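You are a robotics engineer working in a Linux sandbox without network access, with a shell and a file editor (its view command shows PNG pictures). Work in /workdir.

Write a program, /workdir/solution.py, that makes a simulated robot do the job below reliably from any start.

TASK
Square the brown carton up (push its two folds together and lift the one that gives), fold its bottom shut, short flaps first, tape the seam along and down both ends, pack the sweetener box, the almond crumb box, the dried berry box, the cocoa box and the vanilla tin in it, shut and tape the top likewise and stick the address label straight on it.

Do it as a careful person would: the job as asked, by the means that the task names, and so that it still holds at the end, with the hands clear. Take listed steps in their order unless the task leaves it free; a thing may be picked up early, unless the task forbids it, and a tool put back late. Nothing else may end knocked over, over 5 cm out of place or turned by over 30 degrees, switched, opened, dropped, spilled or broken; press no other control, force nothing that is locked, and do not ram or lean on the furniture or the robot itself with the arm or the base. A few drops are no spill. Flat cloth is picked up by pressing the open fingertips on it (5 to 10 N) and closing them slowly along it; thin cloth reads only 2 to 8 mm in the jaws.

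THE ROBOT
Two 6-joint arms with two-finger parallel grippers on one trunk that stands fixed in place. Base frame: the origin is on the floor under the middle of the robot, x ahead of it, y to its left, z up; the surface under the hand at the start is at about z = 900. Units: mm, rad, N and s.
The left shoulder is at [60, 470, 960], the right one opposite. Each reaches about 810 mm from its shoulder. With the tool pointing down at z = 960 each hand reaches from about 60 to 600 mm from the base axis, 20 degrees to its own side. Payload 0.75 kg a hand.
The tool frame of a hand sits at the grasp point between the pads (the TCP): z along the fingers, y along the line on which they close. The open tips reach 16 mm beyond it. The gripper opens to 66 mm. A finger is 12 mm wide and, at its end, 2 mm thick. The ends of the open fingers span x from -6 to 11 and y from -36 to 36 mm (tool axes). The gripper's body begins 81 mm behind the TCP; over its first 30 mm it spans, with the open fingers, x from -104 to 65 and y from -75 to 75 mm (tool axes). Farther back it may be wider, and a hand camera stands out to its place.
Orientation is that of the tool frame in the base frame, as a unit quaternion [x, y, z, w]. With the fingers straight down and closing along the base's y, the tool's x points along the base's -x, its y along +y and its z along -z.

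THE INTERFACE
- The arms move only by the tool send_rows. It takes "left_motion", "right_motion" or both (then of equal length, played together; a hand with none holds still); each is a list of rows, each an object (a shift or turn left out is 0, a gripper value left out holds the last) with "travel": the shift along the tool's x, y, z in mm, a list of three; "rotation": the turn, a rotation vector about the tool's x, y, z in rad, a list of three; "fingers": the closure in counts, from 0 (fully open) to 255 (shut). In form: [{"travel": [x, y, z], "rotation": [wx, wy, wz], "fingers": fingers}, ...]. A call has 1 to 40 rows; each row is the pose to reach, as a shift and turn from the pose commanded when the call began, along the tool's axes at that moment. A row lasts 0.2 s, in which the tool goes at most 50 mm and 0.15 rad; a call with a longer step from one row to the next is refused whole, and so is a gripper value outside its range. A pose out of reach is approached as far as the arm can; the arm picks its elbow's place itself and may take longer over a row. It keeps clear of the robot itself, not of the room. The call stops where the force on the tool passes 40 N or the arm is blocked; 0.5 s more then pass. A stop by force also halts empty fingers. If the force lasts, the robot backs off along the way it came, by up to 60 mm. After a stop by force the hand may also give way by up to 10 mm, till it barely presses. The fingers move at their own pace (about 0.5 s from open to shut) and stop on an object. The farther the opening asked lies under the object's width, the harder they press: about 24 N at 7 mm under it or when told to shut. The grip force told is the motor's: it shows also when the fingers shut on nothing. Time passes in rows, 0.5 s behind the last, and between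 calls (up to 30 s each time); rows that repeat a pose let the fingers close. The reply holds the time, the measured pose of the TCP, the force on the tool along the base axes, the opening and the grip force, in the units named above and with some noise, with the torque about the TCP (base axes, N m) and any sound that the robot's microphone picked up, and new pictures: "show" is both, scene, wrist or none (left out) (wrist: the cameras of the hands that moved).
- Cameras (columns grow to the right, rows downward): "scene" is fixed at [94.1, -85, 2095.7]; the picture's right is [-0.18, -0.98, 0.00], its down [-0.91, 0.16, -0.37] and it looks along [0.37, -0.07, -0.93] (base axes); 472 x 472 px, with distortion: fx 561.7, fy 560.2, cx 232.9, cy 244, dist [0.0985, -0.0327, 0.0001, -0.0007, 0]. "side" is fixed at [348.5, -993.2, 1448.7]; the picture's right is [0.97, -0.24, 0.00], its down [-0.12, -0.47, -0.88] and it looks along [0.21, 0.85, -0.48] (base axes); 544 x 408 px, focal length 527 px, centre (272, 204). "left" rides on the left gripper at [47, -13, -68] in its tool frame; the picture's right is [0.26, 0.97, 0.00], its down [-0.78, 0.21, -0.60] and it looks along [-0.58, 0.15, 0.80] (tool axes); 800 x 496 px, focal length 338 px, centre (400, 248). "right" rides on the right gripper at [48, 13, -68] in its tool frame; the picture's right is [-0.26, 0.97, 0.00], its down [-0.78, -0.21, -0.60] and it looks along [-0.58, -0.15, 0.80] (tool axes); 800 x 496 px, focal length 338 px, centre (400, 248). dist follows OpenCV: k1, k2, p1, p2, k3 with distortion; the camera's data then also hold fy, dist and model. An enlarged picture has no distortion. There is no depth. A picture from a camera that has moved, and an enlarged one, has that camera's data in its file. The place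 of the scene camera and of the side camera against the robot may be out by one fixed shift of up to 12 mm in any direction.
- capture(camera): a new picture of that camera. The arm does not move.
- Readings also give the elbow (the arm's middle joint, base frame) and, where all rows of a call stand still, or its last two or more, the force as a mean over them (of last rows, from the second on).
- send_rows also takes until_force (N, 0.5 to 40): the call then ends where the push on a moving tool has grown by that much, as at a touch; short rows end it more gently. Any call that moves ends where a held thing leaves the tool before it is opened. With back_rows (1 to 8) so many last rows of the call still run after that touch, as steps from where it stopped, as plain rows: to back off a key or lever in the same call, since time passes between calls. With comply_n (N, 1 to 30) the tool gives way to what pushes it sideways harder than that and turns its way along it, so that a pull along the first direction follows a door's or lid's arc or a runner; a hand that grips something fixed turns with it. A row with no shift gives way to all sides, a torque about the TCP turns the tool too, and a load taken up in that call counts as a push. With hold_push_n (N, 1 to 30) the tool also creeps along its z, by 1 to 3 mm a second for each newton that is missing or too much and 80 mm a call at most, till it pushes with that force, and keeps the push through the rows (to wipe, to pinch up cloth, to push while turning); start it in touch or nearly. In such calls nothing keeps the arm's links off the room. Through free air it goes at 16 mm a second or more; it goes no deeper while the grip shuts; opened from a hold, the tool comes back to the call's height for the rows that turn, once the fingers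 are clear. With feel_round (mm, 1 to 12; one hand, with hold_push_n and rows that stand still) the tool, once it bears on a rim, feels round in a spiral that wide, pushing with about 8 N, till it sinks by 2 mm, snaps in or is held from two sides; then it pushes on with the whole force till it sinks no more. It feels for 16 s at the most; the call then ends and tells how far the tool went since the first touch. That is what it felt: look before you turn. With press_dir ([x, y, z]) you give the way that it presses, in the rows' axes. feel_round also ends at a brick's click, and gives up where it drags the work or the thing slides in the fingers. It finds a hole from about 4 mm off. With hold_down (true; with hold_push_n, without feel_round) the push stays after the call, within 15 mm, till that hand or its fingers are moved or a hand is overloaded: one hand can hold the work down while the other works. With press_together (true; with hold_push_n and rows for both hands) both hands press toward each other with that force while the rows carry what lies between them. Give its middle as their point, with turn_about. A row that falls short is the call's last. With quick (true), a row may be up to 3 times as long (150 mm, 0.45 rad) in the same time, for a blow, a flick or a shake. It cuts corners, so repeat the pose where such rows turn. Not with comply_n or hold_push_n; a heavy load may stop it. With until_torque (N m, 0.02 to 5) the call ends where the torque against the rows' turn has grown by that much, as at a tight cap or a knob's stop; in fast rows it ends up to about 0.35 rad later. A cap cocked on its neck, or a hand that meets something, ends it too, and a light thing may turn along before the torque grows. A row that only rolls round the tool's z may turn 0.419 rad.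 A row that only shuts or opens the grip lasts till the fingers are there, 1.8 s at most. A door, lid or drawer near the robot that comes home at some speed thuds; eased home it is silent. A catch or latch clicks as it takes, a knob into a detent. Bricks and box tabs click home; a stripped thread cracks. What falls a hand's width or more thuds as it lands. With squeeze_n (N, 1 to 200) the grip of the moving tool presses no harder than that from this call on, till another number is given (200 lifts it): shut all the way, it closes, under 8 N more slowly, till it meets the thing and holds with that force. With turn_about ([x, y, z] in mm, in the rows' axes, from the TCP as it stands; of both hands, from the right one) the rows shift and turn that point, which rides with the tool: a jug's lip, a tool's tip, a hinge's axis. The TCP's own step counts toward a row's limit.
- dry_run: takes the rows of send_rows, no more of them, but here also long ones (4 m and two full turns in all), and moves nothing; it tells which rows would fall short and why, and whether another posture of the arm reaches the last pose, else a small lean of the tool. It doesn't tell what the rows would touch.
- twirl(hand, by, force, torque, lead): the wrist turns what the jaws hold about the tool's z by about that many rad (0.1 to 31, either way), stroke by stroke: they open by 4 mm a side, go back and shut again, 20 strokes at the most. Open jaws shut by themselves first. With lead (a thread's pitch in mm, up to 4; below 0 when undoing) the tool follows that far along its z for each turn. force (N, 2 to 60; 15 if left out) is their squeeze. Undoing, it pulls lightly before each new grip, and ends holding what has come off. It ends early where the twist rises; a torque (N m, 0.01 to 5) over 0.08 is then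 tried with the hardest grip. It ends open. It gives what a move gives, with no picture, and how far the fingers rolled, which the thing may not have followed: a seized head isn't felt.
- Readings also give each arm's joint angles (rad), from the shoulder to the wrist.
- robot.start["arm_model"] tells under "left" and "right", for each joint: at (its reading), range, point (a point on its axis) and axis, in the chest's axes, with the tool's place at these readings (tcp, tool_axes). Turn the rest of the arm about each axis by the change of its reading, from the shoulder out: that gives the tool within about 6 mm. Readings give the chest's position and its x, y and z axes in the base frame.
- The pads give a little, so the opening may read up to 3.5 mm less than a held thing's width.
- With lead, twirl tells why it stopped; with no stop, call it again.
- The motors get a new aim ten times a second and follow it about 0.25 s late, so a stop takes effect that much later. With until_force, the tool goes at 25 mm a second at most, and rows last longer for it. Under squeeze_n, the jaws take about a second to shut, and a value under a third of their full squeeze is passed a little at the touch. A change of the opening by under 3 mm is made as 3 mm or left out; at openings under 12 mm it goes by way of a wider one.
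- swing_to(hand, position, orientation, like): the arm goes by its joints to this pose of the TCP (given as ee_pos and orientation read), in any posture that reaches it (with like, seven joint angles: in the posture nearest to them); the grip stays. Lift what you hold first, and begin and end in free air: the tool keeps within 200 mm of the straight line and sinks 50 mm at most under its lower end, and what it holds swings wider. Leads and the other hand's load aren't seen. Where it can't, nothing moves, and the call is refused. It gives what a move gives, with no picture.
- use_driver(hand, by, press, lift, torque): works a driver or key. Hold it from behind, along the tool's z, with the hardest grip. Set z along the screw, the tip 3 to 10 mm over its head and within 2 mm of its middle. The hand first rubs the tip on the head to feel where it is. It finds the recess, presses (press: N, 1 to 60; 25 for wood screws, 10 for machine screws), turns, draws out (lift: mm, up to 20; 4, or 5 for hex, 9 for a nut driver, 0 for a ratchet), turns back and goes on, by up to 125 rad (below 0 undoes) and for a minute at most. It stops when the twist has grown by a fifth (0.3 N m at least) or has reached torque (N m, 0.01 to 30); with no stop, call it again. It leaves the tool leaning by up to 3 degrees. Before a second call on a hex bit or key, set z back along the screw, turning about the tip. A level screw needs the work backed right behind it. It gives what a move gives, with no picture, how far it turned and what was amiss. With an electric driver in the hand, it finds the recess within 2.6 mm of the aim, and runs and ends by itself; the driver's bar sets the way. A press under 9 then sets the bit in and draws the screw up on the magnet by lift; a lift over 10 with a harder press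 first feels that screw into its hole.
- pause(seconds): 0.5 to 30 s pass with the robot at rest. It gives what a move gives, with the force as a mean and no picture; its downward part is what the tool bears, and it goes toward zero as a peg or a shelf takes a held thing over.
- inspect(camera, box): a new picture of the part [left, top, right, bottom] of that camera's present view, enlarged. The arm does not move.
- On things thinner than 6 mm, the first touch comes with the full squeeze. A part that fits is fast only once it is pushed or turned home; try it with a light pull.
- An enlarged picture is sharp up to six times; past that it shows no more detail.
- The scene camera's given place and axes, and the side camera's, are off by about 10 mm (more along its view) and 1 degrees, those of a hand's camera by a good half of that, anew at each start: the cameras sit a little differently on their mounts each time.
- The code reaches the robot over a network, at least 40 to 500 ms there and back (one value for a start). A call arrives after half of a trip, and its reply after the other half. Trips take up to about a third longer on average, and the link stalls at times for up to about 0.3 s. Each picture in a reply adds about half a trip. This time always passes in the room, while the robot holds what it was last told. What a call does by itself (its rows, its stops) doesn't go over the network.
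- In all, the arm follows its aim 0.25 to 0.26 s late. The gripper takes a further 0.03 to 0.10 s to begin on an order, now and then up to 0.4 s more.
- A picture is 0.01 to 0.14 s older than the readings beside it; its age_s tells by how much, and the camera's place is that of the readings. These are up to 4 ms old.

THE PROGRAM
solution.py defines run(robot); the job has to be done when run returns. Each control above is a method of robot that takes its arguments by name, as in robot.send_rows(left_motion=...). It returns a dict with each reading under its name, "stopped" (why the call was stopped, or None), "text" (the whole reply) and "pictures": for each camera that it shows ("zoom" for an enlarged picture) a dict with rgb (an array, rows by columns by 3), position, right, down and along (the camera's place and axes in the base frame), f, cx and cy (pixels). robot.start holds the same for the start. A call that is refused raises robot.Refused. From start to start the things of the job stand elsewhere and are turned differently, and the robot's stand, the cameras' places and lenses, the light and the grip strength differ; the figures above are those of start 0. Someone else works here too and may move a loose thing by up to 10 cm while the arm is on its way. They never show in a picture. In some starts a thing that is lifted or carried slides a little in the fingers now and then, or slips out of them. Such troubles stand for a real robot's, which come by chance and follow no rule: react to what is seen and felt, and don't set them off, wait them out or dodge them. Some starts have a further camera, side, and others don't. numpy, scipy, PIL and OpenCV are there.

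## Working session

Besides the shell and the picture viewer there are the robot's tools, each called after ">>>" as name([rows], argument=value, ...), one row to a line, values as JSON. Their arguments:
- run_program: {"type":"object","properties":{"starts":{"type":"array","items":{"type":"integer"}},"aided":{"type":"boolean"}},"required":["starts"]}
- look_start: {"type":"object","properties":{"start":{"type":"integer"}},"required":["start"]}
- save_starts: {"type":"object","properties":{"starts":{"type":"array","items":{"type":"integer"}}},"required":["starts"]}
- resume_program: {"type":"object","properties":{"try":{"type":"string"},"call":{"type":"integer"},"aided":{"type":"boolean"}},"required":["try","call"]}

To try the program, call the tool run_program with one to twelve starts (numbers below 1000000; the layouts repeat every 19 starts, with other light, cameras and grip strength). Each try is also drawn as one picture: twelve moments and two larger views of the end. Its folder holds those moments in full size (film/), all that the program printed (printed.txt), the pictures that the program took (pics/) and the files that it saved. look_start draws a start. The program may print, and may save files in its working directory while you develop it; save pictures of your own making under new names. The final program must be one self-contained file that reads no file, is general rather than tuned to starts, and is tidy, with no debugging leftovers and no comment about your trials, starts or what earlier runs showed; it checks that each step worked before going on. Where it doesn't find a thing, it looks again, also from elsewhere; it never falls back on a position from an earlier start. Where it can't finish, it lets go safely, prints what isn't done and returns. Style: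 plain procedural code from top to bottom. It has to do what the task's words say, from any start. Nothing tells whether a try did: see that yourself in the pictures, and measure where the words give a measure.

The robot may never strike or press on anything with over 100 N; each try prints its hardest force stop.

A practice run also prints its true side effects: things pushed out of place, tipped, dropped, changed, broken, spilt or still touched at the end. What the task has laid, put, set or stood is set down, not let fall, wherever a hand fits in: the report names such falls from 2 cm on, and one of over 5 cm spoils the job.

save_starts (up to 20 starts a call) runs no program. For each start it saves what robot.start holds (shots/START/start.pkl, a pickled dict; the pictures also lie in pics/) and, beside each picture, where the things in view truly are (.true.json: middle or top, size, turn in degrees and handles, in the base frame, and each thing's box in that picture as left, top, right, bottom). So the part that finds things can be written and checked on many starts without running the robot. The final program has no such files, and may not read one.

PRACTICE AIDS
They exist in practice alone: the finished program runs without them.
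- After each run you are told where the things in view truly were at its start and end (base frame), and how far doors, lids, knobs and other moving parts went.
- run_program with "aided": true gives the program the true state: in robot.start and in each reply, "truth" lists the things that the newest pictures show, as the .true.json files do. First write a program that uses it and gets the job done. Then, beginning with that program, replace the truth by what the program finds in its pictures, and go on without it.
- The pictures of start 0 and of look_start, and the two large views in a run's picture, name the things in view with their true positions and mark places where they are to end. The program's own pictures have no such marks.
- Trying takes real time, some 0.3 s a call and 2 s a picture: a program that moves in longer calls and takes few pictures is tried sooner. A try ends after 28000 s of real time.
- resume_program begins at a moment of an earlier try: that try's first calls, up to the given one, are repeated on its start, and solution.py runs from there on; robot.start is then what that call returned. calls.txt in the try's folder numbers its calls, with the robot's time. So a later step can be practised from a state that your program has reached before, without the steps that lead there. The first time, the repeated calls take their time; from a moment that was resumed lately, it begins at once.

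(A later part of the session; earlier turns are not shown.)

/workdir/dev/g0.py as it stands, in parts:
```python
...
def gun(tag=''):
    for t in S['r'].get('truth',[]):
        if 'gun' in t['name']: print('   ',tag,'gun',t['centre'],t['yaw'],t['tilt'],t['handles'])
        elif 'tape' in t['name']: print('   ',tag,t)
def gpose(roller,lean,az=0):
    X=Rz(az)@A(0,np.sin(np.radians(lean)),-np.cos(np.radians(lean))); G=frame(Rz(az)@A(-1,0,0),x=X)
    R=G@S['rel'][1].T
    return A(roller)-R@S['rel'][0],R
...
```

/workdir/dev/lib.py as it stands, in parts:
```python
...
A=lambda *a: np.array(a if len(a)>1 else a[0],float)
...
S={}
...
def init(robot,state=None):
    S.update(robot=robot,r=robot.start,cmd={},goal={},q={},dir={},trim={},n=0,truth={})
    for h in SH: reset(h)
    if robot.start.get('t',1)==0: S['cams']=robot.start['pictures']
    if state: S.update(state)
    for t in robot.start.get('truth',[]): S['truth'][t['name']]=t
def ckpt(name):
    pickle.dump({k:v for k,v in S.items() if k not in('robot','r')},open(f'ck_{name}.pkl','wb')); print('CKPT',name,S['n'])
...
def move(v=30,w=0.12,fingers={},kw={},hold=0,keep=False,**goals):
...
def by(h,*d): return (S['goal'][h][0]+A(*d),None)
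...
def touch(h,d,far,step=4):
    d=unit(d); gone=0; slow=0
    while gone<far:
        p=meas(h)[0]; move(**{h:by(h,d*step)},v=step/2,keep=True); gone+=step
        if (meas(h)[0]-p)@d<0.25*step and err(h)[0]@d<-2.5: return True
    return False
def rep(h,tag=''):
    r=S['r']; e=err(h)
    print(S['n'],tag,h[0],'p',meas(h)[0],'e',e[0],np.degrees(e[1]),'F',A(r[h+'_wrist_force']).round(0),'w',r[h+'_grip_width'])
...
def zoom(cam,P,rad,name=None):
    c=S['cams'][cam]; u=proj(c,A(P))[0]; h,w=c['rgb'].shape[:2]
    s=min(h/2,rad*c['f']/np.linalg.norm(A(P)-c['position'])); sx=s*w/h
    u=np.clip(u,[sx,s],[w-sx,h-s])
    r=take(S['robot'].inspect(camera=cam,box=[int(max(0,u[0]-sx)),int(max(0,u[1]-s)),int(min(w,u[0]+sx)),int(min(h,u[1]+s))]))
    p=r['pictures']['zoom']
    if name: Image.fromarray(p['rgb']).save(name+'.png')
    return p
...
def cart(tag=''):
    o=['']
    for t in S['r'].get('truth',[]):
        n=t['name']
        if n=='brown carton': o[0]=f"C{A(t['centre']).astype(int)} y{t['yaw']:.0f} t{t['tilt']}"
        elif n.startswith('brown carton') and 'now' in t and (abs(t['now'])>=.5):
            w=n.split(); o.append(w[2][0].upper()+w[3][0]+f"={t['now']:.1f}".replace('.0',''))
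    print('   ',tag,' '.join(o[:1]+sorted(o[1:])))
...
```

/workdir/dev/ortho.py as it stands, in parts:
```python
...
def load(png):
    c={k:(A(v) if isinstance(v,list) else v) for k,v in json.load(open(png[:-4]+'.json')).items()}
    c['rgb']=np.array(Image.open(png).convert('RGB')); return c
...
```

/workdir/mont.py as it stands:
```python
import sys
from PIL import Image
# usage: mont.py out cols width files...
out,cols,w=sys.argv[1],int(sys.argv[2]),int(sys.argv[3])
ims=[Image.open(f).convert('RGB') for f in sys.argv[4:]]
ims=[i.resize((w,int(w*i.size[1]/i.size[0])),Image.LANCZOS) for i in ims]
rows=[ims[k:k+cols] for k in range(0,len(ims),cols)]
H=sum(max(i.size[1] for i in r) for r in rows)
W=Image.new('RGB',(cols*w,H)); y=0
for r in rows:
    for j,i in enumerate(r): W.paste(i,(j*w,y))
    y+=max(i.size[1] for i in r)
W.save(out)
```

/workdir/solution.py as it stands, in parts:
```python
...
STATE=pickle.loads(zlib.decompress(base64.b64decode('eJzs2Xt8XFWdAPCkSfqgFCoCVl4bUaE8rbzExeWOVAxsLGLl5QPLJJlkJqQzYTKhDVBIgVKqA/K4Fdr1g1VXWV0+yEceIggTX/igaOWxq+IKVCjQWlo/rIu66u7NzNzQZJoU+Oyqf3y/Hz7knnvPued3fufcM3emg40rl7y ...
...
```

View /workdir/pics/m.png

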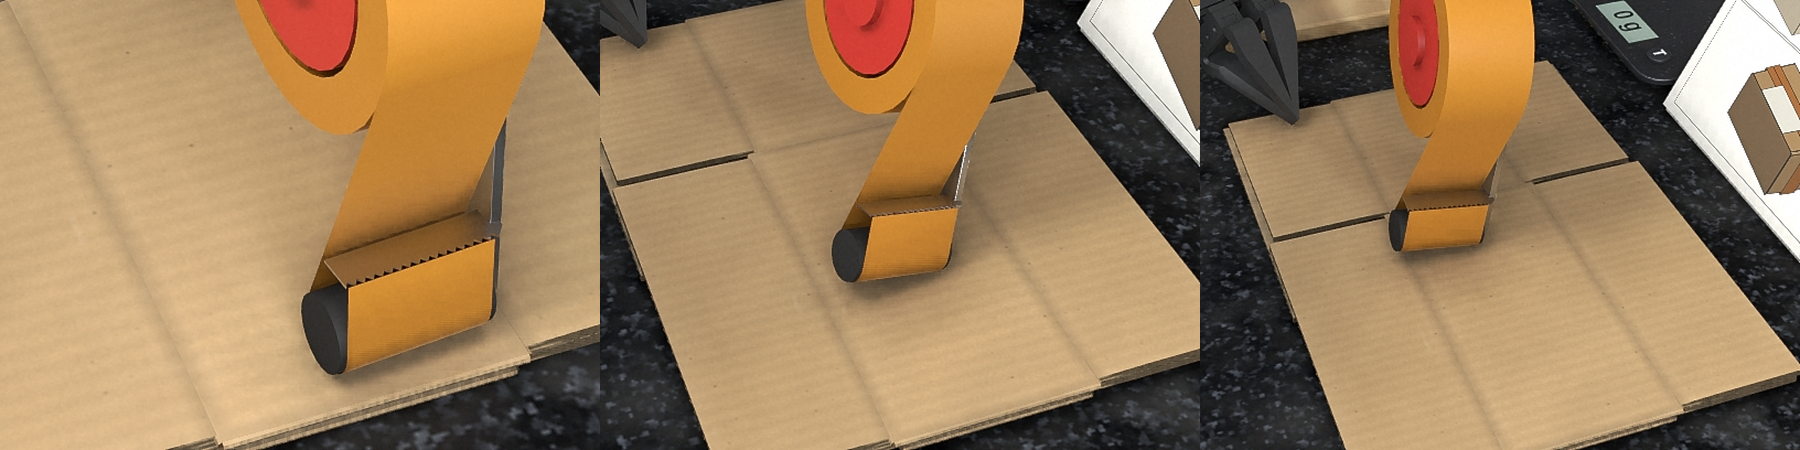

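```bash
cd /workdir; ls dev; cat dev/lib.py; cat dev/g0.py; cat dev/mk.py
```

```text
c16.py
cams.py
e1.py
e10.py
e2.py
e3.py
e4.py
e5.py
e6.py
e7.py
e8.py
e9.py
fit_sag.py
g0.py
k1.py
lib.py
lib0.py
mk.py
mk.sh
ortho.py
sim.py
import numpy as np, cv2, time, pickle
from PIL import Image
from scipy.spatial.transform import Rotation as Rot
np.set_printoptions(precision=1, suppress=True, linewidth=200)
A=lambda *a: np.array(a if len(a)>1 else a[0],float)
def unit(v): v=A(v); return v/np.linalg.norm(v)
def rv(v): return Rot.from_rotvec(v).as_matrix()
def logr(R): return Rot.from_matrix(R).as_rotvec()
def Ry_(a): c,s=np.cos(a),np.sin(a); return np.array([[c,0,s],[0,1,0],[-s,0,c]])
def Rz_(a): c,s=np.cos(a),np.sin(a); return np.array([[c,-s,0],[s,c,0],[0,0,1]])
def Rz(d): return Rz_(np.radians(d))
def Ry(d): return Ry_(np.radians(d))
def Rx(d): return rv([np.radians(d),0,0])
def frame(z,y=None,x=None):
    z=unit(z)
    if y is not None:
        y=A(y); y=unit(y-z*(y@z)); x=np.cross(y,z)
    else:
        x=A(x); x=unit(x-z*(x@z)); y=np.cross(z,x)
    return np.column_stack([x,y,z])
DOWN=frame([0,0,-1],[0,1,0]); UP=A(0,0,1)
def tilt(az,el,roll=0): return Rz(az)@Ry(90+el)@Rz(roll)
SH={'left':A(60,470,960),'right':A(60,-470,960)}
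L1,L2,L3,OFF=305.94,300.0,200.0,0.1974
QLO=A(-3.054,-1.815,0.035,-3.054,-1.8326,-3.054); QHI=A(3.054,1.2217,3.1067,3.054,2.199,3.054)
SGN={'left':-1,'right':1}
def fk(h,q):
    s=SGN[h]; B=Rz_(s*q[0]); F=B@Ry_(q[1]+q[2])
    R=F@Rz_(s*q[3])@Ry_(q[4])@Rz_(s*q[5])
    e=SH[h]+B@Ry_(q[1]+OFF)[:,2]*L1; w=e+F[:,2]*L2
    return w+R[:,2]*L3,R,e,w
def iks(h,p,R):
    s=SGN[h]; d=A(p)-R[:,2]*L3-SH[h]; D=np.linalg.norm(d)
    if D>L1+L2-2 or D<60: return []
    az=np.arctan2(d[1],d[0]); th=np.arctan2(np.hypot(d[0],d[1]),d[2])
    a=np.arccos((L1*L1+D*D-L2*L2)/(2*L1*D)); b=np.arccos((L2*L2+D*D-L1*L1)/(2*L2*D))
    q1=th-a-OFF; q2=th+b-q1
    M=(Rz_(az)@Ry_(q1+q2)).T@R; out=[]
    for g in (1,-1):
        q4=g*np.arccos(np.clip(M[2,2],-1,1))
        out.append(A(s*az,q1,q2,s*np.arctan2(g*M[1,2],g*M[0,2]),q4,s*np.arctan2(g*M[2,1],-g*M[2,0])))
    return out
def ik(h,p,R,near=None):
    qs=[q for q in iks(h,p,R) if (q>QLO+.03).all() and (q<QHI-.03).all()]
    if not qs: return None
    if near is None: return qs[0]
    return min(qs,key=lambda q:np.abs(q-near)[3:].sum())
def wdist(h,p,R): return np.linalg.norm(A(p)-R[:,2]*L3-SH[h])
FR=A(.0045,.008,.008,.0024,.003,.005)
def sag(h,q):
    p,R,el,w=fk(h,q); u=A(np.cos(q[0]*SGN[h]),np.sin(q[0]*SGN[h]),0)
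    g=[(el-SH[h])@u/300,(w-el)@u/300,R[:,2]@u]; tz=np.cross(R[:,2],-UP)
    return A(0,.0164*g[0]+.0097*g[1]+.0047*g[2],.011*g[1]-.002*g[2],.015*SGN[h]*tz@unit(w-el),.005*tz@R@Rz_(-SGN[h]*q[5])[:,1],0)
S={}
def meas(h,r=None):
    r=r or S['r']
    return A(r[h+'_ee_pos']),Rot.from_quat(r[h+'_orientation']).as_matrix()
def joints(h): return np.delete(A(S['r'][h+'_joint angles']),2)
def reset(h,cmd=None):
    S['goal'][h]=meas(h); S['q'][h]=joints(h); S['dir'][h]=np.zeros(6); S['trim'][h]=np.zeros(6)
    S['cmd'][h]=cmd or fk(h,joints(h)-sag(h,joints(h)))[:2]
def init(robot,state=None):
    S.update(robot=robot,r=robot.start,cmd={},goal={},q={},dir={},trim={},n=0,truth={})
    for h in SH: reset(h)
    if robot.start.get('t',1)==0: S['cams']=robot.start['pictures']
    if state: S.update(state)
    for t in robot.start.get('truth',[]): S['truth'][t['name']]=t
def ckpt(name):
    pickle.dump({k:v for k,v in S.items() if k not in('robot','r')},open(f'ck_{name}.pkl','wb')); print('CKPT',name,S['n'])
def take(r):
    S['n']+=1
    S['r']={**S['r'],**r}
    for t in r.get('truth',[]): S['truth'][t['name']]=t
    if r.get('stopped'): print('  STOP',S['n'],r['stopped'])
    for k in r:
        if 'sound' in k or 'heard' in k: print('  SOUND',k,r[k])
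    return r
def interp(p0,R0,p1,R1,n):
    w=logr(R0.T@R1)
    return [(p0+(p1-p0)*k/n,R0@rv(w*k/n)) for k in range(1,n+1)]
def nsteps(p0,R0,p1,R1,v,w):
    return max(1,int(np.ceil(max(np.linalg.norm(p1-p0)/v,np.linalg.norm(logr(R0.T@R1))/w)-1e-9)))
def commands(h,path,keep=False):
    out=[]; q=S['q'][h]; d=S['dir'][h]; trim=S['trim'][h]; g=S['goal'][h]
    for p,R in path:
        if not keep: trim=trim*np.exp(-np.linalg.norm(p-g[0])/200-np.linalg.norm(logr(R.T@g[1])))
        g=(p,R)
        qn=ik(h,p+trim[:3],rv(trim[3:])@R,q)
        if qn is None or np.abs(qn-q).max()>0.9: raise ValueError(f'{h} cannot reach {p} z={R[:,2]*100} d={wdist(h,p,R):.0f} q={q} -> {iks(h,p,R)}')
        d=np.clip(d+(qn-q)/(.5*FR),-1,1); q=qn
        out.append(fk(h,q-sag(h,q)+FR*d)[:2])
    return out,(q,d,trim,g)
def play(paths,fingers={},keep=False,**kw):
    n=max(len(p) for p in paths.values()); cm={}; st={}
    for h,path in paths.items(): cm[h],st[h]=commands(h,(list(path)+[path[-1]]*n)[:n],keep)
    for h in paths: S['q'][h],S['dir'][h],S['trim'][h],S['goal'][h]=st[h]
    rows={h:[] for h in paths}; cur=dict(S['cmd'])
    for i in range(n):
        m=max(nsteps(*cur[h],*cm[h][i],49,.148) for h in paths)
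        for h in paths:
            f=fingers.get(h); f=f[min(i,len(f)-1)] if isinstance(f,list) else f
            rows[h]+=[(p,R,f) for p,R in interp(*cur[h],*cm[h][i],m)]; cur[h]=cm[h][i]
    n=len(rows[h]); size=int(np.ceil(n/np.ceil(n/40))); k=0
    while k<n:
        args={}; m=size
        for h in paths:
            for i,(p,R,f) in enumerate(rows[h][k:k+size]):
                if np.linalg.norm(logr(S['cmd'][h][1].T@R))>2.8: m=min(m,i); break
        for h in paths:
            p0,R0=S['cmd'][h]
            args[h+'_motion']=[{'travel':(R0.T@(p-p0)).tolist(),'rotation':logr(R0.T@R).tolist(),**({} if f is None else {'fingers':int(f)})} for p,R,f in rows[h][k:k+m]]
            S['cmd'][h]=rows[h][k:k+m][-1][:2]
        k+=m
        r=take(S['robot'].send_rows(**args,**kw))
        if 'short' in r['text']: print('  SHORT',S['n'],[l for l in r['text'].split('\n') if 'short' in l])
        if r.get('stopped'):
            for h in paths: reset(h,meas(h))
            break
    return r
def move(v=30,w=0.12,fingers={},kw={},hold=0,keep=False,**goals):
    goals={h:(g if isinstance(g,list) else [g]) for h,g in goals.items()}
    m=max(len(g) for g in goals.values())
    paths={h:[] for h in goals}; cur={h:S['goal'][h] for h in goals}
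    for i in range(m):
        nx={}
        for h,g in goals.items():
            p,R=g[min(i,len(g)-1)]
            nx[h]=(cur[h][0] if p is None else A(p),cur[h][1] if R is None else R)
        n=max(nsteps(*cur[h],*nx[h],v,w) for h in goals)
        for h in goals: paths[h]+=interp(*cur[h],*nx[h],n)
        cur=nx
    for h in goals: paths[h]+=[paths[h][-1]]*hold
    return play(paths,fingers,keep,**kw)
def by(h,*d): return (S['goal'][h][0]+A(*d),None)
def grip(h,f,**kw): return play({h:[S['goal'][h]]},{h:f},**kw)
def err(h):
    p,R=meas(h); pc,Rc=S['goal'][h]
    return p-pc,logr(R@Rc.T)
def settle(*hands,tol=1.0,n=3):
    for _ in range(n):
        hs=[h for h in hands if np.linalg.norm(err(h)[0])>tol]
        if not hs: break
        for h in hs: S['trim'][h]=S['trim'][h]-0.8*np.concatenate(err(h))
        play({h:[S['goal'][h]] for h in hs})
def swing(h,p,R,near=None):
    q=ik(h,p,R,near); assert q is not None,('no ik',h,p,wdist(h,p,R),iks(h,p,R))
    pc,Rc=fk(h,q-sag(h,q))[:2]
    r=take(S['robot'].swing_to(hand=h,position=pc.tolist(),orientation=Rot.from_matrix(Rc).as_quat().tolist(),like=np.insert(q,2,0).tolist()))
    reset(h,(pc,Rc)); S['goal'][h]=(A(p),R); S['q'][h]=q
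    return r
def touch(h,d,far,step=4):
    d=unit(d); gone=0; slow=0
    while gone<far:
        p=meas(h)[0]; move(**{h:by(h,d*step)},v=step/2,keep=True); gone+=step
        if (meas(h)[0]-p)@d<0.25*step and err(h)[0]@d<-2.5: return True
    return False
def rep(h,tag=''):
    r=S['r']; e=err(h)
    print(S['n'],tag,h[0],'p',meas(h)[0],'e',e[0],np.degrees(e[1]),'F',A(r[h+'_wrist_force']).round(0),'w',r[h+'_grip_width'])
def shot(cam,name=None):
    r=take(S['robot'].capture(camera=cam)); p=r['pictures'][cam]
    if name: Image.fromarray(p['rgb']).save(name+'.png')
    return p
def proj(c,P):
    d=np.atleast_2d(P)-c['position']; z=d@c['along']; x=d@c['right']/z; y=d@c['down']/z
    if 'dist' in c:
        k=c['dist']; r2=x*x+y*y; g=1+k[0]*r2+k[1]*r2*r2+k[4]*r2**3
        x,y=x*g+2*k[2]*x*y+k[3]*(r2+2*x*x),y*g+k[2]*(r2+2*y*y)+2*k[3]*x*y
    return np.column_stack([c['cx']+c['f']*x,c['cy']+c.get('fy',c['f'])*y])
def zoom(cam,P,rad,name=None):
    c=S['cams'][cam]; u=proj(c,A(P))[0]; h,w=c['rgb'].shape[:2]
    s=min(h/2,rad*c['f']/np.linalg.norm(A(P)-c['position'])); sx=s*w/h
    u=np.clip(u,[sx,s],[w-sx,h-s])
    r=take(S['robot'].inspect(camera=cam,box=[int(max(0,u[0]-sx)),int(max(0,u[1]-s)),int(min(w,u[0]+sx)),int(min(h,u[1]+s))]))
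    p=r['pictures']['zoom']
    if name: Image.fromarray(p['rgb']).save(name+'.png')
    return p
def T(name): return S['truth'].get(name) or S['truth'].get('brown carton '+name)
def tip(p,R,d=16): return (A(p)-R[:,2]*d,R)
def az(h,p): return np.degrees(np.arctan2(p[1]-SH[h][1],p[0]-SH[h][0]))
def cart(tag=''):
    o=['']
    for t in S['r'].get('truth',[]):
        n=t['name']
        if n=='brown carton': o[0]=f"C{A(t['centre']).astype(int)} y{t['yaw']:.0f} t{t['tilt']}"
        elif n.startswith('brown carton') and 'now' in t and (abs(t['now'])>=.5):
            w=n.split(); o.append(w[2][0].upper()+w[3][0]+f"={t['now']:.1f}".replace('.0',''))
    print('   ',tag,' '.join(o[:1]+sorted(o[1:])))
def handpts(h,w=0):
    P=[]
    for s in (1,-1):
        for z,xs,ys in [(-20,(-15,19),(0,14)),(-52,(-29,29),(3,27)),(-75,(-20,20),(27,))]:
            P+=[(x,s*(w/2+y),z,0) for x in xs for y in ys]
    P+=[(x,y,z,0) for x in(-22,22) for y in(-75,-50,-25,0,25,50,75) for z in(-78,-108)]
    P+=[(55,15*SGN[h],-76,14),(35,15*SGN[h],-86,6)]+[(x,y,z,0) for x in(-104,-80,-55) for y in(-22,22) for z in(-98,-140)]
    P+=[(0,0,z,35) for z in(-135,-165,-200)]
    return A(P)
def body(h,p,R,w=0,q=None):
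    P=handpts(h,w); out=np.column_stack([p+P[:,:3]@R.T,P[:,3]])
    q=ik(h,p,R) if q is None else q
    if q is not None:
        _,_,e,wr=fk(h,q); out=np.vstack([out,[[*(wr+(e-wr)*t),36] for t in np.linspace(.15,1,7)]])
    return out
def sdf(P,ob):
    c,R,hs=ob; d=(P[:,:3]-c)@R
    d=np.abs(d)-hs if len(hs)==3 else np.column_stack([np.hypot(d[:,0],d[:,1])-hs[0],np.abs(d[:,2])-hs[1]])
    return np.linalg.norm(np.maximum(d,0),axis=1)+np.minimum(d.max(1),0)-(P[:,3] if P.shape[1]>3 else 0)
def clear(h,p,R,obs,w=0):
    P=body(h,p,R,w); return min((round(float(sdf(P,o).min())),n) for n,o in obs.items())
def gunobs(c,yaw):
    R=Rz(yaw); c=A(c[0],c[1],929)
    return {'roll':(c+R@A(37,9,0),R,A(54,29)),'handle':(c+R@A(-90,-18,-5),R,A(64,11,23)),'guntip':(c+R@A(120,-40,0),R,A(34,24,29))}
def world():
    o={}
    for n in ['sweetener box','almond crumb box','dried berry box','cocoa box','vanilla tin']:
        t=T(n); o[n.split()[0]]=(A(t['centre']),Rz(t['yaw']),A(t['size'])/2)
    s=S.setdefault('S0',A(T('sweetener box')['centre'])*[1,1,0])
    o['board']=(s+A(-90,45,907),np.eye(3),A(150,160,7)); o['feeder']=(s+A(-13,130,951),np.eye(3),A(62,60,38))
    o['sheet']=(s+A(185,-505,1033),Ry(30),A(5,230,155)); o['counter']=(s+A(40,0,880),np.eye(3),A(300,1500,20))
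    t=T('red tape gun'); o.update(gunobs(t['centre'],t['yaw']) if t else gunobs(s+A(-90,-670,0),0))
    return o
def cframe():
    t=T('brown carton'); y=np.radians(t['yaw']); es=A(np.cos(y),np.sin(y),0); eu=A(-np.sin(y),np.cos(y),0)
    o=A(t['centre'])-105*es; o[2]=0
    return (lambda s,u,z: o+s*es+u*eu+z*UP),t['yaw']+90,es,eu
def fing(p,R,side,w=66,d=16):
    "pose that puts the tip of the finger on the tool's side*y at p"
    return (A(p)-R[:,2]*d-R[:,1]*side*(w/2+1),R)
def auto(robot,state=None):
    "begin from a resumed call without a checkpoint"
    init(robot,state)
def box():
    "true frame of the squared carton: origin mid, axes s (left->right), u (bottom->top), n (front->back)"
    f,b,l=[A(T(n)['centre']) for n in('brown carton','back wall','left wall')]
    o=(f+b)/2; n=unit(b-f); s=unit(o-l); u=unit(np.cross(n,s)); s=np.cross(u,n)
    return o,np.column_stack([s,u,n])
def upframe():
    "standing carton: centre (xy), right dir s, far dir n"
    o,B=box(); n=unit(B[:,2]*[1,1,0]); s=np.cross(n,UP)
    return o*[1,1,0],s,n
def gframe():
    t=T('red tape gun'); return A(t['centre']),Rz(t['yaw'])
def gun(tag=''):
    for t in S['r'].get('truth',[]):
        if 'gun' in t['name']: print('   ',tag,'gun',t['centre'],t['yaw'],t['tilt'],t['handles'])
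        elif 'tape' in t['name']: print('   ',tag,t)
def gpose(roller,lean,az=0):
    X=Rz(az)@A(0,np.sin(np.radians(lean)),-np.cos(np.radians(lean))); G=frame(Rz(az)@A(-1,0,0),x=X)
    R=G@S['rel'][1].T
    return A(roller)-R@S['rel'][0],R
def takegun(e,tx,tz):
    c,G=gframe(); R=G@tilt(0,e,180); P=c+G@A(tx,-18.6,tz)
    swing('right',*tip(P+UP*130,R))
    move(right=tip(P+UP*50,R),v=30); settle('right'); move(right=tip(P,R),v=12); settle('right'); rep('right')
    grip('right',255); rep('right'); gun('gripped')
    p,R=meas('right'); S['rel']=(R.T@(c+G@A(141.5,-50.4,0)-p),R.T@G)
#!/usr/bin/env python3
"mk.py [run:ckpt] files... -> solution.py"
import sys,pickle,base64,zlib,glob,numpy as np
a=sys.argv[1:]; pre='STATE=None\n'
if ':' in a[0]:
    run,ck=a.pop(0).split(':'); d=glob.glob(f'/workdir/runs/{run}*')[0]
    st=pickle.load(open(f'{d}/ck_{ck}.pkl','rb'))
    for c in st.get('cams',{}).values(): c['rgb']=np.zeros_like(c['rgb'])
    print(d.split('/')[-1],'call',st['n'])
    pre='import pickle,base64,zlib\nSTATE=pickle.loads(zlib.decompress(base64.b64decode(%r)))\n'%base64.b64encode(zlib.compress(pickle.dumps(st))).decode()
open('/workdir/solution.py','w').write(pre+''.join(open('/workdir/dev/'+f).read()+'\n' for f in a))
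```

```bash
cd /workdir; ls runs; ls runs/029_start16 runs/029_start16/pics; cat shots/16/pics/*scene.true.json | python3 -c "
import json,sys
d=json.load(sys.stdin)
d=d if isinstance(d,list) else d.get('things',d)
for t in d: print(json.dumps(t))
"; cat dev/e10.py; cat dev/e8.py
```

```text
002_start0
003_start0
004_start0
005_start16
006_start16
007_start16
008_start16
009_start16
009_start25
010_start16
011_start16
012_start16
013_start16
014_start16
015_start16
016_start16
017_start16
018_start16
019_start16
020_start16
021_start16
022_start16
023_start16
024_start16
025_start16
026_start16
027_start16
028_start16
029_start16
runs/029_start16:
calls.txt
ck_down.pkl
ck_laid.pkl
film
film.png
pics
printed.txt
s0.png
s1.png
s2.png
solution.py

runs/029_start16/pics:
064_zoom.json
064_zoom.png
086_zoom.json
086_zoom.png
091_zoom.json
091_zoom.png
094_zoom.json
094_zoom.png
{"name": "brown carton", "centre": [475.0, -195.0, 902.0], "size": [210.0, 96.0, 4.0], "yaw": -90.0, "tilt": 0, "foot_top_z": [900.0, 903.0]}
{"name": "sweetener box", "centre": [560.0, 120.0, 932.0], "size": [48.0, 85.0, 36.0], "yaw": -90.0, "tilt": 0, "foot_top_z": [914.0, 950.0], "box": [102, 224, 133, 269]}
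{"name": "brown carton inside", "top": [432.0, -195.0, 976.0], "size": [198.0, 133.0], "yaw": -90.0}
{"name": "almond crumb box", "centre": [560.0, 40.0, 932.0], "size": [48.0, 85.0, 36.0], "yaw": -90.0, "tilt": 0, "foot_top_z": [914.0, 950.0], "box": [138, 216, 168, 261]}
{"name": "dried berry box", "centre": [385.0, 175.0, 931.0], "size": [42.0, 62.0, 34.0], "yaw": -90.0, "tilt": 0, "foot_top_z": [914.0, 948.0], "box": [91, 311, 119, 347]}
{"name": "cocoa box", "centre": [385.0, 265.0, 931.0], "size": [42.0, 62.0, 34.0], "yaw": -90.0, "tilt": 0, "foot_top_z": [914.0, 948.0], "box": [47, 321, 76, 358]}
{"name": "vanilla tin", "centre": [400.0, 80.0, 934.0], "size": [43.0, 43.0, 40.0], "yaw": -90.0, "tilt": 0, "foot_top_z": [914.0, 954.0], "box": [137, 299, 159, 323]}
{"name": "address label", "centre": [521.0, 250.0, 989.0], "size": [76.0, 114.0, 0.0], "yaw": -90.0, "tilt": 0, "foot_top_z": [988.0, 990.0], "box": [30, 239, 75, 299]}
{"name": "brown carton left bottom flap", "centre": [393.0, -162.0, 908.0], "handles": [[365.0, -186.0, 909.0]], "moves": "turns", "axis": [0.0, -1.0, 0.03], "pivot": [430.0, -162.0, 908.0], "now": 0.0, "shut_open": [90.0, 0.0], "box": [226, 269, 294, 302]}
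{"name": "brown carton front bottom flap", "centre": [389.0, -195.0, 902.0], "handles": [[361.0, -161.0, 902.0]], "moves": "turns", "axis": [0.0, 1.0, 0.0], "pivot": [426.0, -195.0, 902.0], "now": 0.0, "shut_open": [90.0, 0.0], "box": [226, 272, 323, 304]}
{"name": "brown carton left wall", "centre": [475.0, -162.0, 908.0], "moves": "turns", "axis": [-1.0, 0.0, 0.0], "pivot": [475.0, -235.0, 909.0], "now": 2.0, "shut_open": [90.0, 0.0], "box": [214, 233, 287, 277]}
{"name": "brown carton back bottom flap", "centre": [389.0, -340.0, 911.0], "handles": [[361.0, -374.0, 911.0]], "moves": "turns", "axis": [0.0, -1.0, 0.0], "pivot": [426.0, -340.0, 911.0], "now": 0.0, "shut_open": [90.0, 0.0], "box": [288, 251, 387, 303]}
{"name": "brown carton left top flap", "centre": [556.0, -162.0, 908.0], "handles": [[584.0, -162.0, 908.0]], "moves": "turns", "axis": [0.0, 1.0, -0.03], "pivot": [519.0, -162.0, 908.0], "now": 0.0, "shut_open": [90.0, 0.0], "box": [209, 204, 275, 247]}
{"name": "brown carton right bottom flap", "centre": [393.0, -373.0, 904.0], "handles": [[365.0, -349.0, 903.0]], "moves": "turns", "axis": [0.0, 1.0, -0.03], "pivot": [430.0, -373.0, 904.0], "now": -0.0, "shut_open": [90.0, 0.0]}
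{"name": "brown carton front top flap", "centre": [560.0, -195.0, 902.0], "handles": [[588.0, -195.0, 902.0]], "moves": "turns", "axis": [0.0, -1.0, 0.0], "pivot": [523.0, -195.0, 902.0], "now": 0.0, "shut_open": [90.0, 0.0], "box": [208, 204, 277, 245]}
{"name": "brown carton back wall", "centre": [475.0, -340.0, 911.0], "moves": "turns", "axis": [-1.0, 0.0, 0.0], "pivot": [475.0, -445.0, 909.0], "now": 178.0, "shut_open": [90.0, 0.0], "box": [276, 212, 378, 272]}
def run(robot):
    init(robot,STATE)
    move(right=by('right',0,0,30))
    move(right=gpose(A(475,-400,960),-35),v=20,w=.1); rep('right'); cart()
    move(right=gpose(A(475,-400,935),-35),v=10); touch('right',-UP,50); rep('right')
    move(right=by('right',0,0,-4),keep=True); rep('right'); ckpt('down')
    zoom('side',A(475,-400,930),70,'s0'); gun()
    for k in range(3):
        move(right=by('right',0,35,0),v=7,keep=True); rep('right'); cart()
    print(S['r']['text'][:300])
    zoom('side',A(475,-340,930),110,'s1'); gun(); ckpt('laid')
    move(right=by('right',0,20,50),v=5,keep=True); rep('right'); cart()
    zoom('side',A(475,-320,950),130,'s2'); gun()
def run(robot):
    init(robot,STATE)
    C,a,es,eu=cframe(); print(C(0,0,0),a)
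    RR=tilt(a,30,-90); sd=1 if RR[2,1]<0 else -1
    RL=tilt(-65,45,0); pl=C(12,-30,907)
    print(clear('left',*tip(pl,RL),world()),wdist('left',*tip(pl,RL)))
    move(left=tip(pl+A(0,0,120),RL),right=fing(C(178,-140,1020),RR,sd),fingers={'left':255},v=45)
    move(left=tip(pl+A(0,0,15),RL),right=fing(C(178,-140,915),RR,sd),v=25)
    settle('left','right')
    touch('left',-UP,30); rep('left','top')
    move(left=by('left',0,0,-12),keep=True); rep('left','press')
    touch('right',-UP,30); rep('right','table'); z0=meas('right')[0][2]
    S['z0']=z0
    p=S['goal']['right'][0].copy(); p[2]=z0+4.5
    move(right=(p+A(0,0,3),None)); move(right=(p,None)); settle('right',tol=.7); rep('right'); cart()
    ckpt('a')
    zoom('side',C(178,-120,905),50,'s0'); shot('right','w0')
    for k in range(3):
        move(right=by('right',*(eu*9)),v=4,keep=True); rep('right'); cart()
    zoom('side',C(178,-120,905),50,'s1'); shot('right','w1')
    for k in range(5):
        move(right=by('right',*(eu*12)),v=4,keep=True); rep('right'); cart()
    zoom('side',C(178,-60,905),200,'s2')
```

View /workdir/start0/pics/000_scene.png

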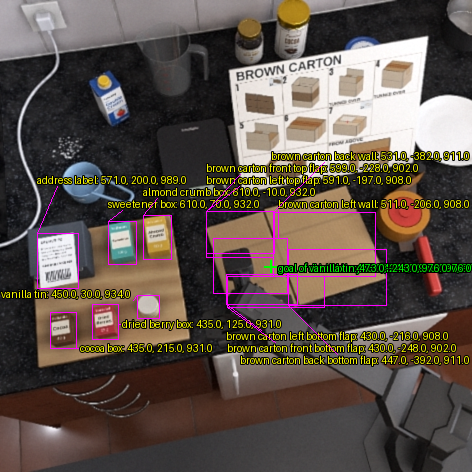

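View /workdir/runs/029_start16/s0.png

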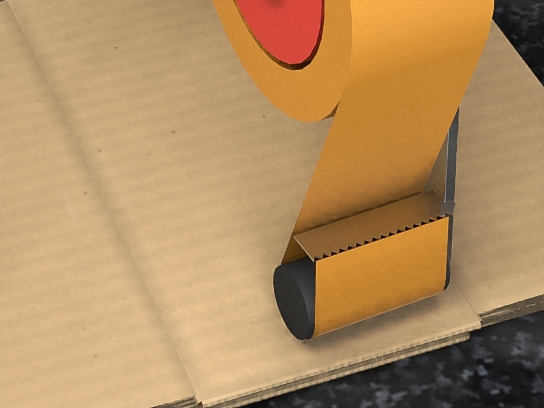

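```bash
cd /workdir; ls pics | head -50; ls runs/025_start16 runs/026_start16 runs/027_start16 runs/002_start0 runs/003_start0 runs/004_start0; cat runs/029_start16/printed.txt | head -40
```

```text
a.png
b.png
m.png
m0.png
m12.png
m18.png
m6.png
runs/002_start0:
calls.txt
film
film.png
pics
printed.txt
solution.py

runs/003_start0:
board.png
calls.txt
film
film.png
gun.png
gun_side.png
label_side.png
pics
printed.txt
sheet.png
sheet1.png
sheet2.png
sheet3.png
sheet4.png
solution.py

runs/004_start0:
calls.txt
film
film.png
g0.png
g1.png
g2.png
g3.png
pics
printed.txt
solution.py

runs/025_start16:
calls.txt
ck_gun.pkl
film
film.png
pics
printed.txt
solution.py
w0.png
w1.png
w2.png

runs/026_start16:
calls.txt
ck_gun28.pkl
ck_gun45.pkl
film
film.png
pics
printed.txt
s28.png
s45.png
solution.py
t28.png
t45.png

runs/027_start16:
calls.txt
ck_down.pkl
ck_laid.pkl
film
film.png
pics
printed.txt
s0.png
s1.png
s2.png
s3.png
solution.py
50  r p [ 480.  -312.5 1131.2] e [-2.7  1.1 -4.4] [ 0.4  0.8 -0.2] F [ -8.  -6. -10.] w 22.4
     C[ 476 -197  902] y-90 t0 Bw=178 Lw=2 Rw=2
64  r p [ 486.6 -313.1 1082.7] e [ 3.9  0.5 24.1] [-2.5 -3.2  2.3] F [ 2.  4. 20.] w 23.2
65  r p [ 487.3 -313.2 1081.8] e [ 4.6  0.4 27.2] [-2.8 -3.6  2.4] F [ 3.  4. 21.] w 23.5
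CKPT down 65
     gun [488.0, -365.0, 1056.0] -86.0 89 [[482.0, -288.0, 1111.0]]
67  r p [ 490.8 -290.3 1077.4] e [  8.1 -11.7  22.8] [-3.7 -3.1  0.9] F [-3. -6. 10.] w 24.6
     C[ 476 -197  905] y-90 t2 Bw=178 Lb=0.5 Lw=2
68  r p [ 491.2 -255.8 1074.7] e [  8.5 -12.2  20.1] [-3.2 -2.4  0.9] F [-4. -7. 10.] w 26.7
     C[ 476 -197  903] y-90 t1 Bw=178 Lw=2
69  r p [ 489.3 -217.5 1074. ] e [ 6.6 -8.9 19.4] [-3.  -2.2  0.9] F [-4. -8.  8.] w 27.4
     C[ 476 -197  902] y-90 t0 Bw=178 Lw=2
t: 108.2
left_ee_pos: [400.3, -102.8, 921.6]
left_orientation: [0.49, 0.772, -0.215, 0.342]
left_wrist_force: [0.1, -0.3, 8.8]
left_wrist_torque: [-0.05, -0.02, 0.01]
left_grip_width: 0.0
left_finger_force: 22.7
left_joint angles: [1.009, 0.686, 0.0, 1.218, 0.213, 0.419, -0.279]
left_elbow: [185.9, 
     gun [489.0, -272.0, 1054.0] -94.0 74 [[489.0, -190.0, 1101.0]]
CKPT laid 70
71  r p [ 483.  -188.7 1103.5] e [ 0.3 -0.1 -1.1] [ 0.1  0.1 -0.2] F [ -9. -12.  -9.] w 21.8
     C[ 476 -197  902] y-90 t0 Bw=178 Lw=2
     gun [471.0, -238.0, 1070.0] -104.0 81 [[483.0, -171.0, 1136.0]]
```

```bash
cd /workdir; python3 mont.py pics/m.png 2 700 runs/004_start0/g1.png runs/004_start0/g2.png runs/003_start0/gun.png runs/003_start0/sheet.png
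```

```text
(no output)
```

View /workdir/pics/m.png

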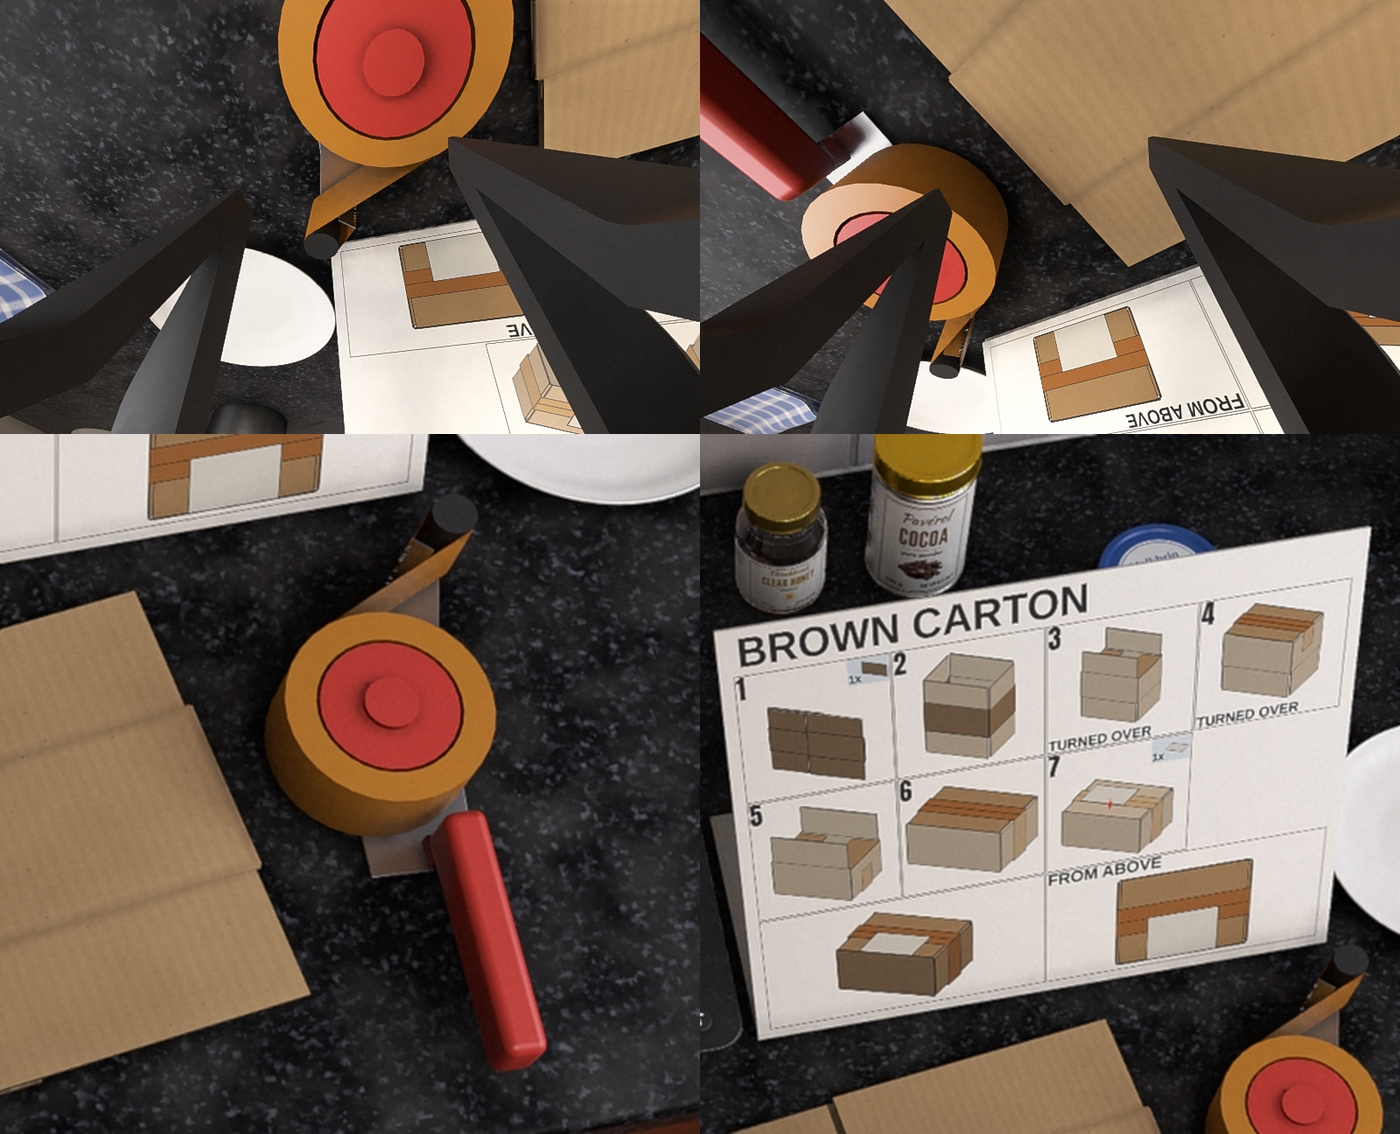

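```bash
cd /workdir/dev; cat > e11.py <<'E'
def run(robot):
    init(robot,STATE)
    move(right=by('right',0,0,50))
    move(right=[gpose(A(490,-300,990),0,30),gpose(A(500,-165,960),0,80)],v=25,w=.12); rep('right'); cart(); gun()
    move(right=gpose(A(500,-165,940),0,80),v=10); touch('right',-UP,40); rep('right')
    move(right=by('right',0,0,-3),keep=True,hold=5); rep('right'); ckpt('down')
    zoom('side',A(475,-165,930),70,'s0'); gun()
    for k in range(3):
        move(right=by('right',-35,0,0),v=7,keep=True); rep('right'); cart()
    print(S['r']['text'][-300:])
    zoom('side',A(450,-165,930),110,'s1'); gun(); ckpt('laid')
    move(right=by('right',-10,0,50),v=5,keep=True); rep('right'); cart()
    zoom('side',A(450,-165,950),130,'s2'); gun()
E
./mk.py 027:laid lib.py g0.py e11.py
```

```text
027_start16 call 48
```

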